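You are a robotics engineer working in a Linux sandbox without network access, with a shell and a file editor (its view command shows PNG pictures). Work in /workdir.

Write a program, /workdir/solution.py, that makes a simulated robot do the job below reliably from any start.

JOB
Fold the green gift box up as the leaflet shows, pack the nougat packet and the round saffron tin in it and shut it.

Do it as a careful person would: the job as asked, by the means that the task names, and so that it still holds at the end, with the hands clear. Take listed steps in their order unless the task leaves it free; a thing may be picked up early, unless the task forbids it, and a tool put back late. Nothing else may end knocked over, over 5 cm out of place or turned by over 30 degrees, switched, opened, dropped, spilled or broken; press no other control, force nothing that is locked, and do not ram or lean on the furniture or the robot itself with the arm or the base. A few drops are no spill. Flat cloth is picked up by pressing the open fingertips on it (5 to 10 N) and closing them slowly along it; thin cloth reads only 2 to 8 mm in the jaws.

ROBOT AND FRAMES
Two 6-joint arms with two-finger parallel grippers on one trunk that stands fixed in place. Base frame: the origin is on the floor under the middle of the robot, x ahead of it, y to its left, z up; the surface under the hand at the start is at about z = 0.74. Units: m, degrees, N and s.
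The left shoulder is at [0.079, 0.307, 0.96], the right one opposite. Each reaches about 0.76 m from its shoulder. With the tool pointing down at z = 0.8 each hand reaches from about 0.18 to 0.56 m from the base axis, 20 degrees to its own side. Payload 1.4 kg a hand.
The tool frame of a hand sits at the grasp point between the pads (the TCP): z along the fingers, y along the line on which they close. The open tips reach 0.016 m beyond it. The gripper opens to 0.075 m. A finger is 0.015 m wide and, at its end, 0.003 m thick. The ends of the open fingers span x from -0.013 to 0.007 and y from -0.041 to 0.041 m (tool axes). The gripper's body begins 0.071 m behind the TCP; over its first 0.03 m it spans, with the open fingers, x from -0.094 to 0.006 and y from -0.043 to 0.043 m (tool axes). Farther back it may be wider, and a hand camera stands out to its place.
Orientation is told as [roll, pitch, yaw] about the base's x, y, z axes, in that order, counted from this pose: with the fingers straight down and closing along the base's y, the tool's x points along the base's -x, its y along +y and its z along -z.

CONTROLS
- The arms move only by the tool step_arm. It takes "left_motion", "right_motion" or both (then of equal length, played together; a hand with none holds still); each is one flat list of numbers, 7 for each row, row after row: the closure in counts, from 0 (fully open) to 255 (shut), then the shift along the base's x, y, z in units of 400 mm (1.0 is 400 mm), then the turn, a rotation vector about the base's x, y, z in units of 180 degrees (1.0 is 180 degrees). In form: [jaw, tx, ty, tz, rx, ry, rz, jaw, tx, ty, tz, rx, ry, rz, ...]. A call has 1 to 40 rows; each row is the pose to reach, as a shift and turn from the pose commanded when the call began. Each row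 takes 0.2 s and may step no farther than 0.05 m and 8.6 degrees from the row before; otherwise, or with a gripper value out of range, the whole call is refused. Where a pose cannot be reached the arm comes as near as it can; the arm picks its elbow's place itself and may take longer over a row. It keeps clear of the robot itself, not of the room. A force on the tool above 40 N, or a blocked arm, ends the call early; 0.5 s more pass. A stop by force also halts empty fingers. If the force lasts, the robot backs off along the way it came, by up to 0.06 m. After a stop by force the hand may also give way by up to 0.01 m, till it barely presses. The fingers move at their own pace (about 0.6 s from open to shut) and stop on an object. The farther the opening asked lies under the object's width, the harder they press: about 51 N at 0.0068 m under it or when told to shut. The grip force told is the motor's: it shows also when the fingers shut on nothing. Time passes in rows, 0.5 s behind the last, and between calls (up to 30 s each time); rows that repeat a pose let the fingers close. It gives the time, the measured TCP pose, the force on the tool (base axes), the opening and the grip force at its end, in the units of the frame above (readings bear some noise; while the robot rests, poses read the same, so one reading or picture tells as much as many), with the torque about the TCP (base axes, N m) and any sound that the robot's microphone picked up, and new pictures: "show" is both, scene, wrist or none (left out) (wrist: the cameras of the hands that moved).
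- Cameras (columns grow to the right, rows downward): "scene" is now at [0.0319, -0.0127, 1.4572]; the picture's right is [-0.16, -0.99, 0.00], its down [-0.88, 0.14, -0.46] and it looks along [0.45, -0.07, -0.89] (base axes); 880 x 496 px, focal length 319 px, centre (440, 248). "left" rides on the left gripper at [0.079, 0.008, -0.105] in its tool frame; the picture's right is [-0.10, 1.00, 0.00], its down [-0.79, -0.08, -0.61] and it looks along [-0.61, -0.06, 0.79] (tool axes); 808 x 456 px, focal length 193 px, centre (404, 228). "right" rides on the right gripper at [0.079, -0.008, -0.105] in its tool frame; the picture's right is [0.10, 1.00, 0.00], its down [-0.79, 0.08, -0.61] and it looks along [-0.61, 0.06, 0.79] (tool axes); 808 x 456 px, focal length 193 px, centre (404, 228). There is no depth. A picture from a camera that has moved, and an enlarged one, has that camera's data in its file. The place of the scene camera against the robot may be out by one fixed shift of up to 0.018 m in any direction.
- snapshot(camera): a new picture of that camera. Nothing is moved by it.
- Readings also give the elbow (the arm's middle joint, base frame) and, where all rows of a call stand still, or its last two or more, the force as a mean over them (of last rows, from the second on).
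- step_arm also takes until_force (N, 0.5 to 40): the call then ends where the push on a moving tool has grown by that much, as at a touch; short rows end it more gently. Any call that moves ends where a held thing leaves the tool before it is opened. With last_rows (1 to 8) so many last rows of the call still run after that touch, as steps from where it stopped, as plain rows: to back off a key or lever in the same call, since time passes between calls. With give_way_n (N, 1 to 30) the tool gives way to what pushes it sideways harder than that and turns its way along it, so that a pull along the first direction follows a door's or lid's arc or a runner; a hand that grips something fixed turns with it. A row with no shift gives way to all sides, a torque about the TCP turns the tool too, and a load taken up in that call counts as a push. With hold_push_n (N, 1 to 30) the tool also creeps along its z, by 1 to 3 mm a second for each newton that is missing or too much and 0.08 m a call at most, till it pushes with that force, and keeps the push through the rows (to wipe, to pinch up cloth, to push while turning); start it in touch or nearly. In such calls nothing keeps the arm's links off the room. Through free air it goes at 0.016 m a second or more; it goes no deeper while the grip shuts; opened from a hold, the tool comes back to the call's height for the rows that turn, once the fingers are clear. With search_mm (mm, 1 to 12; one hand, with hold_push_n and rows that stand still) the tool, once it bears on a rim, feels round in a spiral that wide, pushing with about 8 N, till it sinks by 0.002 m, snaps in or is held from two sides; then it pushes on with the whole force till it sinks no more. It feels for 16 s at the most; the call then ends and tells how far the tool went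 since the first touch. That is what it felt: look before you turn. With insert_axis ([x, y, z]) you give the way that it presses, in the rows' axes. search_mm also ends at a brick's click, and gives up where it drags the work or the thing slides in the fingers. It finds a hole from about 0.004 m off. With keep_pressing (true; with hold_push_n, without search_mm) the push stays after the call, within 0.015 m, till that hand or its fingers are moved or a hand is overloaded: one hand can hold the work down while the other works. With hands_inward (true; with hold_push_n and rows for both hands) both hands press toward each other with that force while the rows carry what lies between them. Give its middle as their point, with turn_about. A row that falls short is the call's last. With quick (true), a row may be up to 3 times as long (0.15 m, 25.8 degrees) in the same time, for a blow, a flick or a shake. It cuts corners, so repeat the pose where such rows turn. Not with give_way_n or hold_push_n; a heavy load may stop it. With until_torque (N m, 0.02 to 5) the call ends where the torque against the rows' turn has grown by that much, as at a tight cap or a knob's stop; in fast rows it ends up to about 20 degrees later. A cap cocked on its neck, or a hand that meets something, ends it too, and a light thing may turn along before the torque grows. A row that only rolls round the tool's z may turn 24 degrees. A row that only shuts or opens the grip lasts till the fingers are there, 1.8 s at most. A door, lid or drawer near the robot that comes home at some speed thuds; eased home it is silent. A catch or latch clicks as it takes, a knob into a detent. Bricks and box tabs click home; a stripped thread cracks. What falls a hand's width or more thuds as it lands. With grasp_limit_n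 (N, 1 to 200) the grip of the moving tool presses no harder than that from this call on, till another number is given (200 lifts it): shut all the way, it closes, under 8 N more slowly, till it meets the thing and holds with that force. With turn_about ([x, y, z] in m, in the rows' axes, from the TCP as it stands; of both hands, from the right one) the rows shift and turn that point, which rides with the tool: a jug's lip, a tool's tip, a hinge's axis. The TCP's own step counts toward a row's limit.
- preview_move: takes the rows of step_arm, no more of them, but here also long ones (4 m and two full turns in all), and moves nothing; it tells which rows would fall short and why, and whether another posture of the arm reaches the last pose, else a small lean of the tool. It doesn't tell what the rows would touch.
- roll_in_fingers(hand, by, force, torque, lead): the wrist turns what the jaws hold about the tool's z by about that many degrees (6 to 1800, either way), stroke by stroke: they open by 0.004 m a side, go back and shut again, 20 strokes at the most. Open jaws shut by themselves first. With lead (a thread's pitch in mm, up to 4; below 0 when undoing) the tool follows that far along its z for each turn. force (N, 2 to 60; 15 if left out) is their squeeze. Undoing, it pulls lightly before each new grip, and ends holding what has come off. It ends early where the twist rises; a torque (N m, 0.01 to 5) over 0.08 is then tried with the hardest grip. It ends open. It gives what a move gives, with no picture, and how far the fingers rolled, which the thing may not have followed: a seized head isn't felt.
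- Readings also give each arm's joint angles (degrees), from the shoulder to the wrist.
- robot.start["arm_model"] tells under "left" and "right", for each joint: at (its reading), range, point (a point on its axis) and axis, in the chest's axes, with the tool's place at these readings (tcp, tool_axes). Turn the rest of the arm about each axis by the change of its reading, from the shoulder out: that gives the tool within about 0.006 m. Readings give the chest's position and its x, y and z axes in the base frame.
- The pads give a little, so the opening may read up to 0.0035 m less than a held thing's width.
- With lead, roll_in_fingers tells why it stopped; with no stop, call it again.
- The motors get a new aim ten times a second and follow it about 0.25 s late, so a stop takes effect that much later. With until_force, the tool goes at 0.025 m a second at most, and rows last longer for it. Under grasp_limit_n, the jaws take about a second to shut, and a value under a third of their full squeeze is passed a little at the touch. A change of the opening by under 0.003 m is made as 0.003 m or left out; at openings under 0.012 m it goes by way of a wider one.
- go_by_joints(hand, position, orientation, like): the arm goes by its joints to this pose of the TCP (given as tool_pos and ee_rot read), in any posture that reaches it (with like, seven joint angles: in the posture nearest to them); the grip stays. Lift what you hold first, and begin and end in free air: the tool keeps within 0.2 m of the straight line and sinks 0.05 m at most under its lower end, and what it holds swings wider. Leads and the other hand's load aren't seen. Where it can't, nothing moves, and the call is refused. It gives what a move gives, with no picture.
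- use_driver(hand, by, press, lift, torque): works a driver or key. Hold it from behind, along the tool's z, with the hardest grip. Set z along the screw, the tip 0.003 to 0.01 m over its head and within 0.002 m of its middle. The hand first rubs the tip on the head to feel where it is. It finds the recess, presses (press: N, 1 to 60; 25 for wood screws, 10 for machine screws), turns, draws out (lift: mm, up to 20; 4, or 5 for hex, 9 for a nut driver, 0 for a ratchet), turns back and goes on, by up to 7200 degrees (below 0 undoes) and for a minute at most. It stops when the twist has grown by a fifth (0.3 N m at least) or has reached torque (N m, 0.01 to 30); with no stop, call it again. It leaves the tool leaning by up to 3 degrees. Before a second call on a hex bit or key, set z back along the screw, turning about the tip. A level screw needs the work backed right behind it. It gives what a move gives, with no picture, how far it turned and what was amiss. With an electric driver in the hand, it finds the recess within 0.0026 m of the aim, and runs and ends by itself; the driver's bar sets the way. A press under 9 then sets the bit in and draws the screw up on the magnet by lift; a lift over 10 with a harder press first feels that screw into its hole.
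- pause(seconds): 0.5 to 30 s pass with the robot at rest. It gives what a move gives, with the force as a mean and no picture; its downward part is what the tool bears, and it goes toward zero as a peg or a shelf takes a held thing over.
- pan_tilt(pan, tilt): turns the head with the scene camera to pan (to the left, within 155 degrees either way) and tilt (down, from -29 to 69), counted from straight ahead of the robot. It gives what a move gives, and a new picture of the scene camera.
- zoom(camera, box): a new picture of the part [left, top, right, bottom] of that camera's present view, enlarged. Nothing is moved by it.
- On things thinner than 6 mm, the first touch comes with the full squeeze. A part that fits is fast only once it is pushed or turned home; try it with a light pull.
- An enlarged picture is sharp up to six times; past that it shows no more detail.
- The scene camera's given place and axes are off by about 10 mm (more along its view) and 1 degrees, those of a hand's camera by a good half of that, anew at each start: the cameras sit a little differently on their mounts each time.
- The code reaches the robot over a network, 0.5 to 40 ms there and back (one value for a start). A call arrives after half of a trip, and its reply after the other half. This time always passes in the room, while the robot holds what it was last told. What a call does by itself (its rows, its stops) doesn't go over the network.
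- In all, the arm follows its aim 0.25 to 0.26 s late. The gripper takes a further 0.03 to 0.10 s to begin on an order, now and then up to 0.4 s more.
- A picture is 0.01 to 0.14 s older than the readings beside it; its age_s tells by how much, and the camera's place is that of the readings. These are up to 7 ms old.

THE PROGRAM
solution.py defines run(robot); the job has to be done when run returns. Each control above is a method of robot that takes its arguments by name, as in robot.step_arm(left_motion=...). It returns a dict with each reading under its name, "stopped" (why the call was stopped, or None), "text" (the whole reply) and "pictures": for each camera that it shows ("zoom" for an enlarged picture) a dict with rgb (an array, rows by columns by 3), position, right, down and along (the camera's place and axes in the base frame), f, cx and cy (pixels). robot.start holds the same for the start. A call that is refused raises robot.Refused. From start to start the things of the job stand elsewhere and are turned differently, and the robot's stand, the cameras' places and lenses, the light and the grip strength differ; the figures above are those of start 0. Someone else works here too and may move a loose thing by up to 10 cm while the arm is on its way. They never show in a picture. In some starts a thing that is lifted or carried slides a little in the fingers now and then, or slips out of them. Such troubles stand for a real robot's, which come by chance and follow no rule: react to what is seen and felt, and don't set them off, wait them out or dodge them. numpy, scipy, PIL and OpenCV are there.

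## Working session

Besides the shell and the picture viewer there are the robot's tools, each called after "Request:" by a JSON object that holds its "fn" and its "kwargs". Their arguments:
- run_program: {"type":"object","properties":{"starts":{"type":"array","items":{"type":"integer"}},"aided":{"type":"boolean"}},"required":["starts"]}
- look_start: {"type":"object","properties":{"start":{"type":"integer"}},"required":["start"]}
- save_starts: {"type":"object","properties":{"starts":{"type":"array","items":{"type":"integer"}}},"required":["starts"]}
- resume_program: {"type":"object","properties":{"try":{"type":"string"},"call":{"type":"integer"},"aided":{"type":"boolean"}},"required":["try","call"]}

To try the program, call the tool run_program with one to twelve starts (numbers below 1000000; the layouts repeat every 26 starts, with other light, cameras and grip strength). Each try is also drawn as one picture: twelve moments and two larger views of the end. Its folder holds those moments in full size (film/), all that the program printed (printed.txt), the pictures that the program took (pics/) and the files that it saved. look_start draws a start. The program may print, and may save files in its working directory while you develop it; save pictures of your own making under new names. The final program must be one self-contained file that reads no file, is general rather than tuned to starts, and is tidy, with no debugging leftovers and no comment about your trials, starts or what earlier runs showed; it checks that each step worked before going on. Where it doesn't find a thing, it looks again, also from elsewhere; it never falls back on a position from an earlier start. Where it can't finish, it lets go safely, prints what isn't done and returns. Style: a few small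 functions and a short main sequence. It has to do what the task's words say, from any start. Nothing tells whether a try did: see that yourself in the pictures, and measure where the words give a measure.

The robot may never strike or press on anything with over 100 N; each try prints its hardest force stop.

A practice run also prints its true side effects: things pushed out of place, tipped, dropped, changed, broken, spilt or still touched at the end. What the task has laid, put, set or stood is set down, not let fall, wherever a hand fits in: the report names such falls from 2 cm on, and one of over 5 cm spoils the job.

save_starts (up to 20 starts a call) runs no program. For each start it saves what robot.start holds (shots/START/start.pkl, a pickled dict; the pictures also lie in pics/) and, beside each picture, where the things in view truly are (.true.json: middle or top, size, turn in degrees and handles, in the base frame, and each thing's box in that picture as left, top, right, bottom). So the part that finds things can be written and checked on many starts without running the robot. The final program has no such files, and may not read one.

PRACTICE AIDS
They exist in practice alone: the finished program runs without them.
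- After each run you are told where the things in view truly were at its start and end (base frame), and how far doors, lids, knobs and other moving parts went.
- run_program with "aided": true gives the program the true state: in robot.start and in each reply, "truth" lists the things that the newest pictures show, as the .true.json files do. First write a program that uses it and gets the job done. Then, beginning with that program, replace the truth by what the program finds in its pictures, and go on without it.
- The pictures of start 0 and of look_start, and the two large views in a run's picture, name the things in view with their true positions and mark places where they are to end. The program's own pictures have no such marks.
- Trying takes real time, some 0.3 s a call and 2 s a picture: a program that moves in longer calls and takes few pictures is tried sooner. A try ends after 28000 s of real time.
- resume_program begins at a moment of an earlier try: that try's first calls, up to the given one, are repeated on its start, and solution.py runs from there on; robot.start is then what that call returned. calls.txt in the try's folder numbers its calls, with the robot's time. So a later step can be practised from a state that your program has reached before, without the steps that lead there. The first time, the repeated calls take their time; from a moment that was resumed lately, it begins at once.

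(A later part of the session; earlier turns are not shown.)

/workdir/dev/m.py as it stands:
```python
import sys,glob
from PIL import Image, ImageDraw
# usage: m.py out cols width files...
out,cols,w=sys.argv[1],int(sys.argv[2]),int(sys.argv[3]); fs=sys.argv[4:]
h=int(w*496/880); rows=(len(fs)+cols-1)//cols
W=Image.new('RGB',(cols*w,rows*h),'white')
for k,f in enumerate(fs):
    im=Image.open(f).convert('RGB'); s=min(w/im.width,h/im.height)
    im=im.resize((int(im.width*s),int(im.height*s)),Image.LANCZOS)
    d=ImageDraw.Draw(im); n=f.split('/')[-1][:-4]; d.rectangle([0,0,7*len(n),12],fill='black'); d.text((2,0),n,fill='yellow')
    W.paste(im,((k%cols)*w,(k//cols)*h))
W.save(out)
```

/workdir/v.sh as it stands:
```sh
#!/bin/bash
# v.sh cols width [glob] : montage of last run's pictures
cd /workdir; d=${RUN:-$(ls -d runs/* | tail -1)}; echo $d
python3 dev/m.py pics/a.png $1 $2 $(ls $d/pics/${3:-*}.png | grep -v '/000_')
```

Request:
{"fn": "run_program", "kwargs": {"starts": [0], "aided": true}}

```text
start 0: the program crashed; ended at 39 s after 30 calls; force stops 0; side effects: gift box is still touched; gift box front is still touched; picture: runs/015_start0/film.png
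truly, at the start (base frame, m): green gift box middle [0.345, 0.05, 0.741], turned -90.0 degrees; nougat packet middle [0.385, -0.315, 0.756], turned -75.0 degrees; green gift box inside top [0.349, 0.05, 0.743], turned -90.0 degrees; round saffron tin middle [0.296, -0.338, 0.756], turned -75.0 degrees; sweets board middle [0.339, -0.327, 0.744], turned -75.0 degrees; green gift box left inner wall middle [0.345, 0.238, 0.741], turned to 0.0 degrees (shut 90.0, open 0.0); green gift box left wall top middle [0.345, 0.206, 0.741], turned to 0.0 degrees (shut 90.0, open 0.0); green gift box right inner wall middle [0.345, -0.138, 0.741], turned to 0.0 degrees (shut 90.0, open 0.0); green gift box left outer wall middle [0.345, 0.173, 0.741], turned to -0.0 degrees (shut 90.0, open 0.0); green gift box right wall top middle [0.345, -0.106, 0.741], turned to 0.0 degrees (shut 90.0, open 0.0); green gift box left front ear middle [0.26, 0.165, 0.741], turned to -0.0 degrees (shut 90.0, open 0.0); green gift box right outer wall middle [0.345, -0.073, 0.741], turned to -0.0 degrees (shut 90.0, open 0.0); green gift box left back ear middle [0.43, 0.165, 0.741], turned to 0.0 degrees (shut 90.0, open 0.0); green gift box right back ear middle [0.43, -0.065, 0.741], turned to 0.0 degrees (shut 90.0, open 0.0); green gift box right front ear middle [0.26, -0.065, 0.741], turned to -0.0 degrees (shut 90.0, open 0.0); green gift box right lid wing middle [0.516, -0.054, 0.741], turned to 0.0 degrees (shut 90.0, open 0.0)
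truly, at the end (base frame, m): green gift box middle [0.346, 0.051, 0.741], turned -90.0 degrees; nougat packet middle [0.385, -0.315, 0.756], turned -75.0 degrees; green gift box inside top [0.35, 0.051, 0.743], turned -90.0 degrees; round saffron tin middle [0.296, -0.338, 0.756], turned -75.0 degrees; green gift box front wall middle [0.261, 0.052, 0.742], turned to 0.1 degrees (shut 90.0, open 0.0); green gift box right front ear middle [0.261, -0.063, 0.742], turned to 0.1 degrees (shut 90.0, open 0.0); green gift box right outer wall middle [0.346, -0.072, 0.742], turned to 0.0 degrees (shut 90.0, open 0.0); green gift box right wall top middle [0.345, -0.105, 0.742], turned to -0.0 degrees (shut 90.0, open 0.0); green gift box left front ear middle [0.262, 0.166, 0.742], turned to 0.0 degrees (shut 90.0, open 0.0); green gift box right inner wall middle [0.345, -0.137, 0.742], turned to 0.0 degrees (shut 90.0, open 0.0); green gift box back wall middle [0.433, 0.05, 0.741], turned to -0.0 degrees (shut 90.0, open 0.0); green gift box right back ear middle [0.43, -0.064, 0.742], turned to 0.0 degrees (shut 90.0, open 0.0); green gift box left outer wall middle [0.347, 0.174, 0.742], turned to 0.0 degrees (shut 90.0, open 0.0); green gift box left wall top middle [0.347, 0.207, 0.742], turned to 0.0 degrees (shut 90.0, open 0.0); green gift box left back ear middle [0.432, 0.165, 0.742], turned to 0.0 degrees (shut 90.0, open 0.0); green gift box left inner wall middle [0.348, 0.239, 0.742], turned to 0.0 degrees (shut 90.0, open 0.0)
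truly, parts that move: green gift box left inner wall turns from 90 (shut) to 0 (open) degrees: 0 at the start, 0 to 0 on the way, 0 at the end; green gift box left wall top turns from 90 (shut) to 0 (open) degrees: 0 at the start, 0 to 0 on the way, 0 at the end; green gift box right inner wall turns from 90 (shut) to 0 (open) degrees: 0 at the start, 0 to 0 on the way, 0 at the end; green gift box left outer wall turns from 90 (shut) to 0 (open) degrees: -0 at the start, -0 to -0 on the way, 0 at the end; green gift box right wall top turns from 90 (shut) to 0 (open) degrees: 0 at the start, 0 to 0 on the way, -0 at the end; green gift box left front ear turns from 90 (shut) to 0 (open) degrees: -0 at the start, -0 to -0 on the way, 0 at the end; green gift box right outer wall turns from 90 (shut) to 0 (open) degrees: -0 at the start, -0 to -0 on the way, 0 at the end; green gift box left back ear turns from 90 (shut) to 0 (open) degrees: 0 at the start, 0 to 0 on the way, 0 at the end
4 r [-47. -45.   3.] err [-1.7  0.1  0.5] w 0.075 | 
5 r [-48. -45.   3.] err [-3.3 -2.  -0.9] w 0.0672 | 
   T6 box [0. 0. 1.] 0.0 tilt 0
7 r [-48. -45.   3.] err [ 6.2 -0.5 -4.4] w 0.0358 | 
   T8 box [-2.  1.  1.] 0.0 tilt 0
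9 r [-48. -45.   3.] err [13.4  2.6 -1.6] w 0.0067 | 
   T10 box [-6.  1.  2.] 0.0 tilt 0
11 r [-48. -45.   3.] err [-10.7   0.1  -0.6] w 0.0745 | 
   T12 box [-4.  1.  2.] -1.0 tilt 0
16 r [-47. -45.   3.] err [-1.2 -0.9  3.1] w 0.075 | 
17 r [-48. -45.   3.] err [-8.7 -2.9 -0.3] w 0.0518 | 
   T18 box [0. 1. 2.] 0.0 tilt 0
19 r [-48. -45.   3.] err [  4.   -0.6 -17.1] w 0.0 | 
   T20 box [-4.  2.  2.] -1.0 tilt 0
21 r [-48. -45.   3.] err [ 5.6  1.3 -6.8] w 0.0 | 
   T22 box [-4.  2.  2.] -1.0 tilt 0
23 r [-48. -45.   3.] err [-18.6  -0.8  -0.2] w 0.0742 | 
   T24 box [0. 2. 2.] -1.0 tilt 0
28 r [-47. -45.   3.] err [-0.9 -1.8 -0.2] w 0.0748 | 
29 r [-48. -45.   3.] err [-1.8 -1.5 -0.6] w 0.0669 | 
   T30 box [1. 1. 1.] 0.0 tilt 0
Traceback (most recent call last):
  File "solution.py", line 162, in run
    A.go(right=g.but(R=R(top), w=66), turn=1.5); A.look(cam='right')
    ~~~~^^^^^^^^^^^^^^^^^^^^^^^^^^^^^^^^^^^^^^^
  File "solution.py", line 98, in go
    for q, w in s.plan(h, ws if isinstance(ws, list) else [ws], joint, step, turn):
                ~~~~~~^^^^^^^^^^^^^^^^^^^^^^^^^^^^^^^^^^^^^^^^^^^^^^^^^^^^^^^^^^^^
  File "solution.py", line 90, in plan
    q = s.solve(h, m, q); out.append((q, m))
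  File "solution.py", line 74, in solve
    assert e < 1e-3, (h, w.p, np.degrees(qq), e)
           ^^^^^^^^
AssertionError: ('right', array([-48., -45.,   3.]), array([ 46.9568,  73.2965,  45.7778,  88.    ,  62.1115, -50.5533]), np.float64(0.013757112305954005))
```

```bash
cd /workdir; ./v.sh 4 450
```

```text
runs/015_start0
```

View /workdir/pics/a.png

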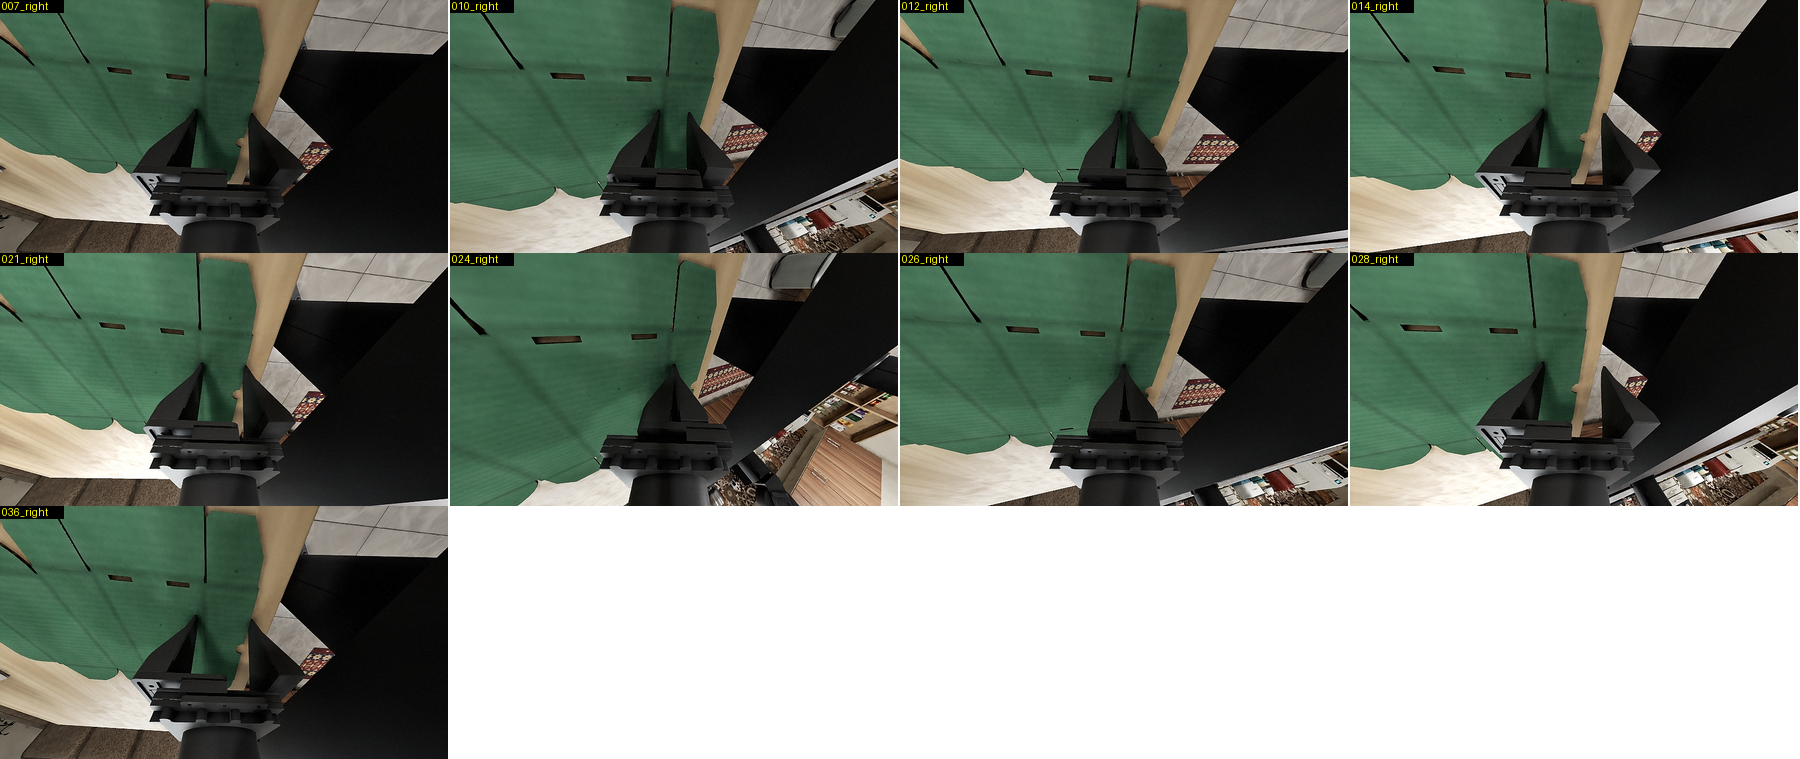

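```bash
cd /workdir && ls -la . dev runs | head -100 && cat dev/lib2.py && cat b.sh v.sh dev/dry.py
```

```text
.:
total 52
drwxr-xr-x  8 agent agent 4096 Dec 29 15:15 .
drwxr-xr-x 22 root  root  4096 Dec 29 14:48 ..
drwxr-xr-x  2 agent agent 4096 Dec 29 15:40 __pycache__
-rwxr-xr-x  1 agent agent   83 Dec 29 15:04 b.sh
drwxr-xr-x  2 agent agent 4096 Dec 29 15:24 dev
drwxr-xr-x  2 agent agent 4096 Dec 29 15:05 pics
drwxr-xr-x 17 agent agent 4096 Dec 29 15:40 runs
drwxr-xr-x 15 agent agent 4096 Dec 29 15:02 shots
-rw-r--r--  1 agent agent 9659 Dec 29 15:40 solution.py
drwxr-xr-x  3 agent agent 4096 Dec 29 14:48 start0
-rwxr-xr-x  1 agent agent  206 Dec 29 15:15 v.sh

dev:
total 84
drwxr-xr-x 2 agent agent 4096 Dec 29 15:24 .
drwxr-xr-x 8 agent agent 4096 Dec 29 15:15 ..
-rw-r--r-- 1 agent agent 1136 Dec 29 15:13 cal.py
-rw-r--r-- 1 agent agent 2015 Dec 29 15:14 cal2.py
-rw-r--r-- 1 agent agent  476 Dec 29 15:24 dry.py
-rw-r--r-- 1 agent agent  585 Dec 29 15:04 e1.py
-rw-r--r-- 1 agent agent 1400 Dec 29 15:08 e2.py
-rw-r--r-- 1 agent agent 1563 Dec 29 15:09 e3.py
-rw-r--r-- 1 agent agent  886 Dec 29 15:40 e4.py
-rw-r--r-- 1 agent agent 1349 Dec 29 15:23 e5.py
-rw-r--r-- 1 agent agent  725 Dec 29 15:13 fr.py
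-rw-r--r-- 1 agent agent  862 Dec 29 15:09 g.py
-rw-r--r-- 1 agent agent 2480 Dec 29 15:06 kin.py
-rw-r--r-- 1 agent agent 1718 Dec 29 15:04 lib0.py
-rw-r--r-- 1 agent agent 4864 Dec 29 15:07 lib1.py
-rw-r--r-- 1 agent agent 8773 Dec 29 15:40 lib2.py
-rw-r--r-- 1 agent agent  589 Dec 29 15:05 m.py
-rw-r--r-- 1 agent agent 3342 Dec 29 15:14 vis0.py

runs:
total 68
drwxr-xr-x 17 agent agent 4096 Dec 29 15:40 .
drwxr-xr-x  8 agent agent 4096 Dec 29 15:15 ..
drwxr-xr-x  4 agent agent 4096 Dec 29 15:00 001_start0
drwxr-xr-x  4 agent agent 4096 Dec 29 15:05 003_start0
drwxr-xr-x  4 agent agent 4096 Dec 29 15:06 004_start0
drwxr-xr-x  4 agent agent 4096 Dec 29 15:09 005_start0
drwxr-xr-x  4 agent agent 4096 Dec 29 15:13 006_start0
drwxr-xr-x  4 agent agent 4096 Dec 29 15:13 006_start6
drwxr-xr-x  4 agent agent 4096 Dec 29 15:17 007_start0
drwxr-xr-x  4 agent agent 4096 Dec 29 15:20 008_start0
drwxr-xr-x  4 agent agent 4096 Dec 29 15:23 009_start0
drwxr-xr-x  4 agent agent 4096 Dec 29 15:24 010_start0
drwxr-xr-x  4 agent agent 4096 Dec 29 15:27 011_start0
drwxr-xr-x  4 agent agent 4096 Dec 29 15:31 012_start0
drwxr-xr-x  4 agent agent 4096 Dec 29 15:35 013_start0
drwxr-xr-x  4 agent agent 4096 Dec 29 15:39 014_start0
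drwxr-xr-x  4 agent agent 4096 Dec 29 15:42 015_start0
import numpy as np, pickle
from scipy.spatial.transform import Rotation as Rot
R0 = np.diag([-1., 1., -1.])
def rpy(r=0, p=0, y=0): return Rot.from_euler('xyz', [r, p, y], degrees=True).as_matrix() @ R0
def rotv(R): return Rot.from_matrix(R).as_rotvec()
def expv(v): return Rot.from_rotvec(v).as_matrix()
np.set_printoptions(precision=4, suppress=True, linewidth=200)
class Kin:
    def __init__(s, start, h):
        m = start['arm_model'][h]; k = [0, 1, 3, 4, 5, 6]
        s.c = np.array(start['chest position'])
        s.at = np.radians(m['at'])[k]; s.rng = np.radians(m['range'])[k]
        s.pt = np.array(m['point'])[k] + s.c; s.ax = np.array(m['axis'])[k]; s.ax /= np.linalg.norm(s.ax, axis=1)[:, None]
        s.tcp = np.array(m['tcp']) + s.c; s.R = Rot.from_matrix(np.array(m['tool_axes']).T).as_matrix()
    def fk(s, q):
        R = np.eye(3); t = np.zeros(3); A = []; P = []
        for i in range(6):
            A.append(R @ s.ax[i]); P.append(R @ s.pt[i] + t)
            E = expv(s.ax[i] * (q[i] - s.at[i]))
            t = t + R @ (s.pt[i] - E @ s.pt[i]); R = R @ E
        p = R @ s.tcp + t; A = np.array(A); P = np.array(P)
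        return p, R @ s.R, np.vstack([np.cross(A, p - P).T, A.T]), P
    def ik(s, p, R, q=None, n=60):
        q = s.at.copy() if q is None else q.copy()
        W = np.array([1, 1, 1, .2, .2, .2])
        for i in range(n):
            a, B, J, _ = s.fk(q)
            e = np.r_[p - a, rotv(R @ B.T)] * W
            if np.linalg.norm(e) < 1e-5: break
            J = J * W[:, None]
            d = np.linalg.solve(J.T @ J + 1e-4 * np.eye(6), J.T @ e)
            q = np.clip(q + d * min(1, 0.4 / np.abs(d).max()), s.rng[:, 0], s.rng[:, 1])
        return q, np.linalg.norm(e)

import cv2
HANDS = ('left', 'right')
def RX(a): return expv([np.radians(a), 0, 0])
def RY(a): return expv([0, np.radians(a), 0])
def RZ(a): return expv([0, 0, np.radians(a)])
def proj(c, p):
    q = (np.array(p) - c['position']) @ np.array([c['right'], c['down'], c['along']]).T
    return np.stack([c['cx'] + c['f'] * q[..., 0] / q[..., 2], c['cy'] + c['f'] * q[..., 1] / q[..., 2]], -1)
def qread(r, h): return np.radians(np.delete(r[h + '_joint angles'], 2))
FRIC = np.radians([0.33, 0.95, 0.75, 0.8, 0.88, 0.75])
KP = np.array([80, 80, 80, 10, 10, 10.])
OFF0 = {'left': np.radians([-0.89, -0.25, 1.09, -1.1, -1.9, 0.1]), 'right': np.radians([0.34, 0.62, -0.27, 0.86, 2.76, 0.69])}
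BOX0 = np.array([0.345, 0.05, 0.74])
def jaw(w): return int(round(255 * (1 - np.clip(w, 0, 75) / 75)))
class W:
    """waypoint: tip point in box frame mm, R, opening mm, finger (-1,0,1 along tool y), force N"""
    def __init__(s, p, R, w=0, f=0, F=(0, 0, 0), j=None): s.j = j; s.p = np.array(p, float); s.R = R; s.w = w; s.f = f; s.F = np.array(F, float)
    def but(s, **k):
        d = dict(p=s.p, R=s.R, w=s.w, f=s.f, F=s.F, j=s.j); d['p'] = d['p'] + k.pop('d', 0); d.update(k); return W(**d)
    def off(s): return np.array([1.5, s.f * (s.w / 2 + 1), 16]) / 1000
class Arms:
    def __init__(s, robot, box=BOX0, off=OFF0, state=None):
        s.r = robot; s.last = robot.start; s.box = np.array(box); s.yaw = 0; s.off = off
        st = state or {}
        s.K = st.get('K') or {h: Kin(robot.start, h) for h in HANDS}
        s.qc = st.get('qc') or {h: qread(robot.start, h) for h in HANDS}
        s.qd = st.get('qd') or {h: qread(robot.start, h) for h in HANDS}
        s.at = st.get('at') or {h: None for h in HANDS}
        s.n = 0
    def world(s, w):
        B = RZ(s.yaw); R = B @ w.R
        return s.box + B @ w.p / 1000 - R @ w.off(), R
    def tip(s, h, w=None):
        p, R, _, _ = s.K[h].fk(qread(s.last, h) + s.off[h])
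        return RZ(-s.yaw) @ (p + R @ (w or s.at[h]).off() - s.box) * 1000
    def solve(s, h, w, q):
        p, R = s.world(w); K = s.K[h]
        qq, e = K.ik(p, R, q + s.off[h])
        if e > 1e-3: qq, e = K.ik(p, R, np.radians([0, 30, 80, 30, 90, 0]))
        assert e < 1e-3, (h, w.p, np.degrees(qq), e)
        return qq - s.off[h]
    def plan(s, h, ws, joint, step, turn):
        K = s.K[h]; out = []; q = s.qd[h]; a = s.at[h]
        for w in ws:
            if joint or a is None:
                q1 = s.solve(h, w, q); joint = False
                for n in range(1, 90):
                    P = [K.fk(q + (q1 - q) * i / n)[:2] for i in range(n + 1)]
                    if all(np.linalg.norm(x[0] - y[0]) < 0.025 and np.degrees(np.linalg.norm(rotv(x[1] @ y[1].T))) < 5 for x, y in zip(P, P[1:])): break
                out += [(q + (q1 - q) * i / n, w.but(F=w.F * (i == n))) for i in range(1, n + 1)]; q = q1
            else:
                v = rotv(w.R @ a.R.T)
                n = max(1, int(np.ceil(np.linalg.norm(w.p - a.p) / step)), int(np.ceil(np.degrees(np.linalg.norm(v)) / turn)), int(np.linalg.norm(w.F - a.F) / 2.5))
                for i in range(1, n + 1):
                    t = i / n; m = W(a.p + t * (w.p - a.p), expv(v * t) @ a.R, a.w + t * (w.w - a.w), a.f + t * (w.f - a.f), a.F + t * (w.F - a.F), w.j)
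                    q = s.solve(h, m, q); out.append((q, m))
            a = w
        return out
    def go(s, joint=False, step=12, turn=4, hold=1, quiet=False, **kw):
        tg = {h: kw.pop(h) for h in HANDS if h in kw}
        P = {}
        for h, ws in tg.items():
            K = s.K[h]; P[h] = []; prev = s.qd[h]; lead = getattr(s, 'lead' + h, np.zeros(6))
            for q, w in s.plan(h, ws if isinstance(ws, list) else [ws], joint, step, turn):
                lead = np.clip(lead + (q - prev) / np.radians(0.15), -1, 1); prev = q
                J = K.fk(q + s.off[h])[2]
                P[h].append((q + FRIC * lead + J[:3].T @ (RZ(s.yaw) @ w.F) / KP, jaw(w.w) if w.j is None else w.j))
            s.qd[h] = q; s.at[h] = w; setattr(s, 'lead' + h, lead)
        for h in P:
            K = s.K[h]; Q = []; prev = s.qc[h]
            for q, j in P[h]:
                q = np.clip(q, K.rng[:, 0] + 0.005, K.rng[:, 1] - 0.005)
                a, b = K.fk(prev), K.fk(q)
                n = int(max(np.linalg.norm(a[0] - b[0]) / 0.047, np.linalg.norm(rotv(a[1] @ b[1].T)) / np.radians(8.2))) + 1
                Q += [(prev + (q - prev) * i / n, j) for i in range(1, n + 1)]; prev = q
            P[h] = Q
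        n = max(map(len, P.values())) + hold
        for k in range(0, n, 40):
            a = dict(kw)
            for h in P:
                rows = (P[h] + [P[h][-1]] * n)[k:min(n, k + 40)]; p0, R0_ = s.K[h].fk(s.qc[h])[:2]; m = []
                for q, j in rows:
                    p, R = s.K[h].fk(q)[:2]; m += [j, *((p - p0) / 0.4), *(rotv(R @ R0_.T) / np.pi)]
                a[h + '_motion'] = [float(x) for x in m]; s.qc[h] = rows[-1][0]
            s.last = r = s.r.step_arm(**a); s.n += 1
            extra = [l for l in r['text'].split('\n') if not l.startswith(('clock', 'left_', 'right_', 'chest', 'head', 'left joints', 'right joints'))]
            if extra or r['stopped']: print('!!', r['stopped'], extra)
        if not quiet:
            for h in P: print(s.n, h[0], s.at[h].p.round(0), 'err', (s.tip(h) - s.at[h].p).round(1), 'w', r[h + '_grip_width'], end=' | ')
            print()
        return r
    def look(s, half=0.2, at=(30, 0, 30), cam='scene'):
        if cam == 'scene':
            c = s.r.start['pictures']['scene'] if not hasattr(s, 'cam') else s.cam
            u = proj(c, s.box + np.array(at) / 1000); d = max(74, half * c['f'] / 0.75)
            r = s.r.zoom(camera='scene', box=[int(u[0] - d), int(u[1] - d * 0.56), int(u[0] + d), int(u[1] + d * 0.56)])
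        else: r = s.r.snapshot(camera=cam)
        s.n += 1; s.truth(r); return r
    def truth(s, r):
        o = []
        for t in r.get('truth') or []:
            if t['name'] == 'green gift box': o.append('box %s %s tilt %s' % (((np.array(t['centre']) - s.box) * 1000).round(0), round(t['yaw'] + 90, 1), t['tilt']))
            elif 'now' in t and abs(t['now']) > 0.9: o.append(''.join(x[0] for x in t['name'].split()[3:]).upper() + '=%.0f' % t['now'])
        print('   T%d' % s.n, ' '.join(sorted(o)))
    def tipzoom(s, h, d=70, c=(404, 205)):
        r = s.r.zoom(camera=h, box=[int(c[0] - d), int(c[1] - d * 0.56), int(c[0] + d), int(c[1] + d * 0.56)]); s.n += 1; s.truth(r); return r
    def press(s, h, w, F=10):
        s.go(**{h: [w.but(d=[0, 0, 12]), w.but(d=[0, 0, -3])]}, quiet=True, hold=0)
        return s.go(**{h: w.but(F=[0, 0, -F])})
    def sync(s, r):
        for t in r['truth']:
            if t['name'] == 'green gift box':
                old = {h: s.world(s.at[h]) for h in HANDS if s.at[h]}
                s.box = np.array([*t['centre'][:2], 0.74]); s.yaw = t['yaw'] + 90
                for h, (p, R) in old.items():
                    w = s.at[h]; s.at[h] = w.but(p=RZ(-s.yaw) @ (p + R @ w.off() - s.box) * 1000, R=RZ(-s.yaw) @ R)
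#!/bin/bash
cd /workdir; cat "$@" > solution.py; python3 -m py_compile solution.py
#!/bin/bash
# v.sh cols width [glob] : montage of last run's pictures
cd /workdir; d=${RUN:-$(ls -d runs/* | tail -1)}; echo $d
python3 dev/m.py pics/a.png $1 $2 $(ls $d/pics/${3:-*}.png | grep -v '/000_')
import sys; sys.path.insert(0,'/workdir')
import pickle, solution as S, numpy as np
class Fake:
    def __init__(s): s.start=pickle.load(open('/workdir/shots/0/start.pkl','rb'))
    def __getattr__(s,n): return lambda **k: dict(s.start, pictures={'zoom':0}, text='clock', stopped=None, truth=[dict(name='green gift box',centre=[.395,.035,.74],yaw=-90,tilt=0)])
import io,contextlib,os
os.chdir('/tmp')
with contextlib.redirect_stdout(io.StringIO()): S.run(Fake())
print('ok')
```

View /workdir/start0/pics/000_scene.png

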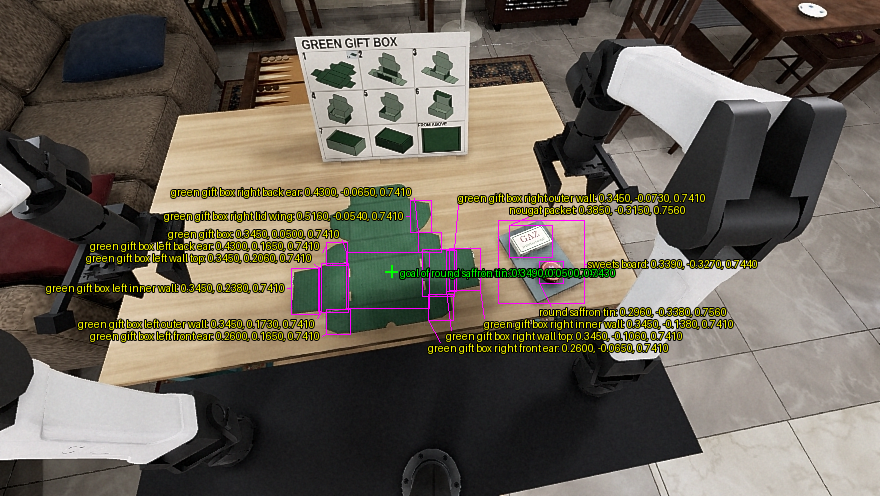

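```bash
cd /workdir && cat dev/e4.py dev/e5.py dev/vis0.py; ls runs/001_start0/pics runs/015_start0; cat shots/0/pics/*scene*.true.json | head -c 3500
```

```text
def run(robot):
    A = Arms(robot)
    y = -45
    def R(t): return RY(t) @ rpy(0, 0, 90)
    s = W([-47, y, 25], R(-2.5), 73, -1)
    A.go(right=s, quiet=True)
    for top in (15, 30, 50):
        A.go(right=s, quiet=True, grasp_limit_n=200)
        A.press('right', s.but(p=[-47, y, 3]), 12)
        g = s.but(p=[-48, y, 3], F=[0, 0, -12], j=255, w=67)
        A.go(right=g, grasp_limit_n=4, hold=5); A.look(cam='right')
        A.go(right=g.but(R=R(top), w=66), turn=1.5); A.look(cam='right')
        if top == 50: break
        A.go(right=g.but(R=R(top * 0.4), w=66), turn=2); A.look(cam='right')
        A.go(right=g.but(R=R(top * 0.4), w=75, j=0), hold=3); A.look(cam='right')
        A.go(right=s.but(w=75), quiet=True)
    A.go(right=g.but(R=R(top), w=75, j=0), hold=3); A.look(cam='right')
    A.go(right=s.but(w=75, R=R(top), d=[10, 0, 10]), quiet=True); A.look(cam='right')
import re
def run(robot):
    A = Arms(robot, off={h: np.zeros(6) for h in HANDS})
    A.go(left=W([0, 350, 200], rpy()), right=W([50, -100, 150], rpy(0, 0, 45)), quiet=True)
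    p0, Ra = A.K['right'].fk(A.qc['right'])[:2]
    def prev(ps):
        m = [float(x) for p, R in ps for x in [255, *((np.array(p) - p0) / 0.4), *(rotv(R @ Ra.T) / np.pi)]]
        t = robot.preview_move(right_motion=m)['text']
        k = re.search(r'row (\d+): ([^;]*); short by ([\d.]+)', t)
        return (ps[int(k[1]) - 1][0][0] + float(k[3]), k[2][-22:]) if k else t
    for name, R in [('yaw90', rpy(0, 0, 90)), ('yaw0', rpy()), ('yaw90 lean20', RY(-20) @ rpy(0, 0, 90)), ('yaw90 lean40', RY(-40) @ rpy(0, 0, 90)), ('yaw90 away20', RY(15) @ rpy(0, 0, 90)), ('side40', RX(40) @ rpy(0, 0, 90))]:
        print(name, [(z, prev([([0.38, -0.03, z], R)] + [([x, -0.03, z], R) for x in np.arange(0.37, 0.05, -0.01)])) for z in (0.76, 0.82, 0.9, 0.96)])
    c = robot.start['pictures']['scene']
    for u in [(150, 392), (655, 320), (703, 452)]:
        d = np.array(c['along']) + np.array(c['right']) * (u[0] - c['cx']) / c['f'] + np.array(c['down']) * (u[1] - c['cy']) / c['f']
        print([(c['position'] + d * (z - c['position'][2]) / d[2]).round(3) for z in (0.87,)])
    A.go(right=W([100, -150, 60], RY(75) @ rpy(0, 0, 90)), joint=True, show='wrist') if 0 else 0
import numpy as np, cv2
from scipy.optimize import least_squares
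from scipy.ndimage import map_coordinates, gaussian_filter
HALF = np.array([(-105.5,0),(-106.5,4.5),(-110,9),(-116,11),(-116,91.5),(-114.5,91.5),(-112,118),(-99,144),(-62,144),(-58.8,141),(-58.3,152),(-58.3,155),(-54.5,155),(-51,218.5),
  (51,218.5),(54.5,155),(58.3,155),(58.3,152),(58.8,141),(62,144),(99,144),(112,118),(114.5,91.5),(116,91.5),(116,83.5),(119,83.5),(121.8,93.6),(128.7,105),(138.7,115.3),(151.5,124.7),(166,133.1),(203.3,133.1),(220.3,83.5),(227.5,83.5),(227.5,78),(259,78),(267,76.4),(274,71.5),(279,64.5),(280.5,56.5),(280.5,0)])/1000
OUT = np.vstack([HALF[:-1], (HALF[1:]*[1,-1])[::-1]])
def samples(poly, ds=0.004):
    P=[];N=[];I=[]
    for i,(a,b) in enumerate(zip(poly,np.roll(poly,-1,0))):
        L=np.linalg.norm(b-a)
        if L<0.006: continue
        n=max(1,int(L/ds)); t=(np.arange(n)+.5)/n; d=(b-a)/L
        P+=list(a+t[:,None]*(b-a)); N+=[[-d[1],d[0]]]*n; I+=[i]*n
    return np.array(P),np.array(N),np.array(I)
SP,SN,SI=samples(OUT)
def greenness(rgb):
    f=cv2.GaussianBlur(rgb.astype(np.float32),(0,0),0.7)
    return (f[...,1]-f[...,0])/(f[...,1]+f[...,0]+12)
def pj(C,R,f,cx,cy,X):
    q=(X-C)@R; z=np.maximum(q[...,2],1e-3)
    return np.stack([cx+f*q[...,0]/z,cy+f*q[...,1]/z],-1)
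def fit_cam(c,origin,expv,free_f=False,draw=None):
    C0=np.array(c['position'])-origin; R0=np.array([c['right'],c['down'],c['along']]).T
    U,_,V=np.linalg.svd(R0); R0=U@V
    g=greenness(c['rgb']); red=cv2.GaussianBlur(c['rgb'][...,0].astype(np.float32),(0,0),0.6)
    gm=np.clip(g/0.12,0,1); tb=(g<0.05)&(red>70)
    H,W=g.shape; x=np.zeros(7)
    cam=lambda x:(C0+x[:3],expv(x[3:6])@R0,c['f']*(1+x[6]*free_f),c['cx'],c['cy'])
    for rng in [30,20,12,8,5,3,3,2]:
        C=cam(x)[0]; facing=((C[:2]-SP)*SN).sum(1)>0
        X=np.c_[SP,np.where(facing,0.0,0.003)]
        u=pj(*cam(x),X); t=pj(*cam(x),X+np.c_[SN[:,1],-SN[:,0],0*SN[:,0]]*1e-4)-u
        n=np.c_[-t[:,1],t[:,0]]; n/=np.linalg.norm(n,axis=1)[:,None]+1e-12
        o=pj(*cam(x),X+np.c_[SN,0*SN[:,0]]*1e-4)-u; n*=np.sign((n*o).sum(1))[:,None]
        s=np.arange(-rng-3,rng+3.01,0.5); Q=u[:,None]+s[None,:,None]*n[:,None]
        S=lambda im:map_coordinates(im,[Q[...,1]-.5,Q[...,0]-.5],order=1,cval=0)
        G=S(gm);T=S(tb.astype('f'));Rd=S(red)
        gr=Rd[:,7:-5]-Rd[:,5:-7]
        sc=gr*G[:,:-12]*T[:,12:]*np.exp(-0.5*(s[6:-6]/rng)**2)
        k=np.clip(sc.argmax(1),1,gr.shape[1]-2); i=np.arange(len(k))
        a,b,d=gr[i,k-1],gr[i,k],gr[i,k+1]; off=s[6:-6][k]+0.5*np.clip(0.5*(a-d)/np.minimum(a-2*b+d,-1e-3),-1,1)
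        ok=(sc[i,k]>10)&(u[:,0]>3)&(u[:,0]<W-3)&(u[:,1]>3)&(u[:,1]<H-3)&((X-C)@cam(x)[1][:,2]>0.02)
        tgt=u+off[:,None]*n
        res=lambda x:np.r_[((pj(*cam(x),X[ok])-tgt[ok])*n[ok]).sum(1),x[:3]/0.01*rng/8,x[3:6]/0.08*rng/8,x[6]/0.02]
        r=least_squares(res,x,loss='cauchy',f_scale=max(0.4,rng/6),x_scale=0.01); x=r.x
    e=r.fun[:-7]; scale=np.abs((o*n).sum(1))[ok]/1e-4
    if draw is not None:
        im=cv2.resize(c['rgb'][...,::-1],None,fx=2,fy=2)
        for p,k in zip(pj(*cam(x),X),ok): cv2.circle(im,(int(p[0]*2),int(p[1]*2)),1,(0,0,255) if k else (255,0,0),-1)
        cv2.imwrite(draw,im)
    return dict(C=cam(x)[0]+origin,R=cam(x)[1],x=x,n=ok.sum(),med=np.median(np.abs(e)),idx=np.nonzero(ok)[0],emm=-e/scale*1000,scale=scale)
runs/001_start0/pics:
000_left.json
000_left.png
000_right.json
000_right.png
000_scene.json
000_scene.png
001_zoom.json
001_zoom.png
002_zoom.json
002_zoom.png
003_zoom.json
003_zoom.png
004_zoom.json
004_zoom.png
005_zoom.json
005_zoom.png
006_zoom.json
006_zoom.png
007_zoom.json
007_zoom.png
008_zoom.json
008_zoom.png
009_zoom.json
009_zoom.png
010_zoom.json
010_zoom.png

runs/015_start0:
calls.txt
film
film.png
pics
printed.txt
solution.py
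{"time_s": 0.0, "things": [{"name": "green gift box", "centre": [0.345, 0.05, 0.741], "size": [0.186, 0.113, 0.003], "yaw": -90.0, "tilt": 0, "foot_top_z": [0.74, 0.743], "box": [346, 252, 429, 308]}, {"name": "nougat packet", "centre": [0.385, -0.315, 0.756], "size": [0.09, 0.052, 0.017], "yaw": -75.0, "tilt": 0, "foot_top_z": [0.748, 0.765], "box": [509, 225, 552, 257]}, {"name": "green gift box inside", "top": [0.349, 0.05, 0.743], "size": [0.142, 0.086], "yaw": -90.0}, {"name": "round saffron tin", "centre": [0.296, -0.338, 0.756], "size": [0.052, 0.051, 0.017], "yaw": -75.0, "tilt": 0, "foot_top_z": [0.748, 0.765], "box": [539, 261, 563, 283]}, {"name": "sweets board", "centre": [0.339, -0.327, 0.744], "size": [0.13, 0.19, 0.008], "yaw": -75.0, "tilt": 0, "foot_top_z": [0.74, 0.748], "box": [498, 220, 584, 303]}, {"name": "green gift box left inner wall", "centre": [0.345, 0.238, 0.741], "handles": [[0.345, 0.259, 0.741]], "moves": "turns", "axis": [1.0, 0.0, 0.0], "pivot": [0.345, 0.209, 0.741], "now": 0.0, "shut_open": [90.0, 0.0], "box": [291, 268, 319, 314]}, {"name": "green gift box left wall top", "centre": [0.345, 0.206, 0.741], "moves": "turns", "axis": [1.0, 0.0, 0.0], "pivot": [0.345, 0.202, 0.741], "now": 0.0, "shut_open": [90.0, 0.0], "box": [318, 267, 321, 311]}, {"name": "green gift box right inner wall", "centre": [0.345, -0.138, 0.741], "handles": [[0.345, -0.16, 0.741]], "moves": "turns", "axis": [-1.0, 0.0, 0.0], "pivot": [0.345, -0.109, 0.741], "now": 0.0, "shut_open": [90.0, 0.0], "box": [449, 248, 480, 290]}, {"name": "green gift box left outer wall", "centre": [0.345, 0.173, 0.741], "moves": "turns", "axis": [1.0, 0.0, 0.0], "pivot": [0.345, 0.143, 0.741], "now": -0.0, "shut_open": [90.0, 0.0], "box": [321, 263, 348, 312]}, {"name": "green gift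 box right wall top", "centre": [0.345, -0.106, 0.741], "moves": "turns", "axis": [-1.0, 0.0, 0.0], "pivot": [0.345, -0.102, 0.741], "now": 0.0, "shut_open": [90.0, 0.0], "box": [446, 250, 456, 291]}, {"name": "green gift box left front ear", "centre": [0.26, 0.165, 0.741], "handles": [[0.264, 0.184, 0.741]], "moves": "turns", "axis": [1.0, 0.0, 0.0], "pivot": [0.258, 0.14, 0.741], "now": -0.0, "shut_open": [90.0, 0.0], "box": [326, 309, 350, 334]}, {"name": "green gift box right outer wall", "centre": [0.345, -0.073, 0.741], "moves": "turns", "axis": [-1.0, 0.0, 0.0], "pivot": [0.345, -0.043, 0.741], "now": -0.0, "shut_open": [90.0, 0.0], "box": [422, 249, 454, 296]}, {"name": "green gift box left back ear", "centre": [0.43, 0.165, 0.741], "handles": [[0.426, 0.184, 0.741]], "moves": "turns", "axis": [1.0, 0.0, 0.0], "pivot": [0.432, 0.14, 0.741], "now": 0.0, "shut_open": [90.0, 0.0], "box": [326, 242, 347, 265]}, {"name": "green gift box right back ear", "centre": [0.43, -0.065, 0.741], "handles": [[0.426, -0.085, 0.741]], "moves": "turns", "axis": [-1.0, 0.0, 0.0], "pivot": [0.432, -0.04, 0.741], "now": 0.0, "shut_open": [90.0, 0.0], "box": [418, 232, 441, 252]}, {"name": "green gift box right front ear", "centre": [0.26, -0.065, 0.741], "handles": [[0.264, -0.085, 0.741]], "moves": "turns", "axis": [-1.0, 0.0, 0.0], "pivot": [0.258, -0.04, 0.741], "now": -0.0, "shut_open": [90.0, 0.0], "box": [428, 294, 453, 320]}, {"name": "green gift box right lid wing", "centre": [0.516, -0.054, 0.741], "handles": [[0.528, -0.074, 0.741]], "moves": "turns", "axis": [-1.0, 0.0, 0.0], "pivot": [0.514, -0.032, 0.741], "now": 0.0, "shut_open": [90.0, 0.0], "box": [410, 200, 431, 232]}
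```

```bash
cd /workdir && python3 dev/m.py pics/a.png 3 600 runs/001_start0/pics/00[1-9]_zoom.png
```

```text
(no output)
```

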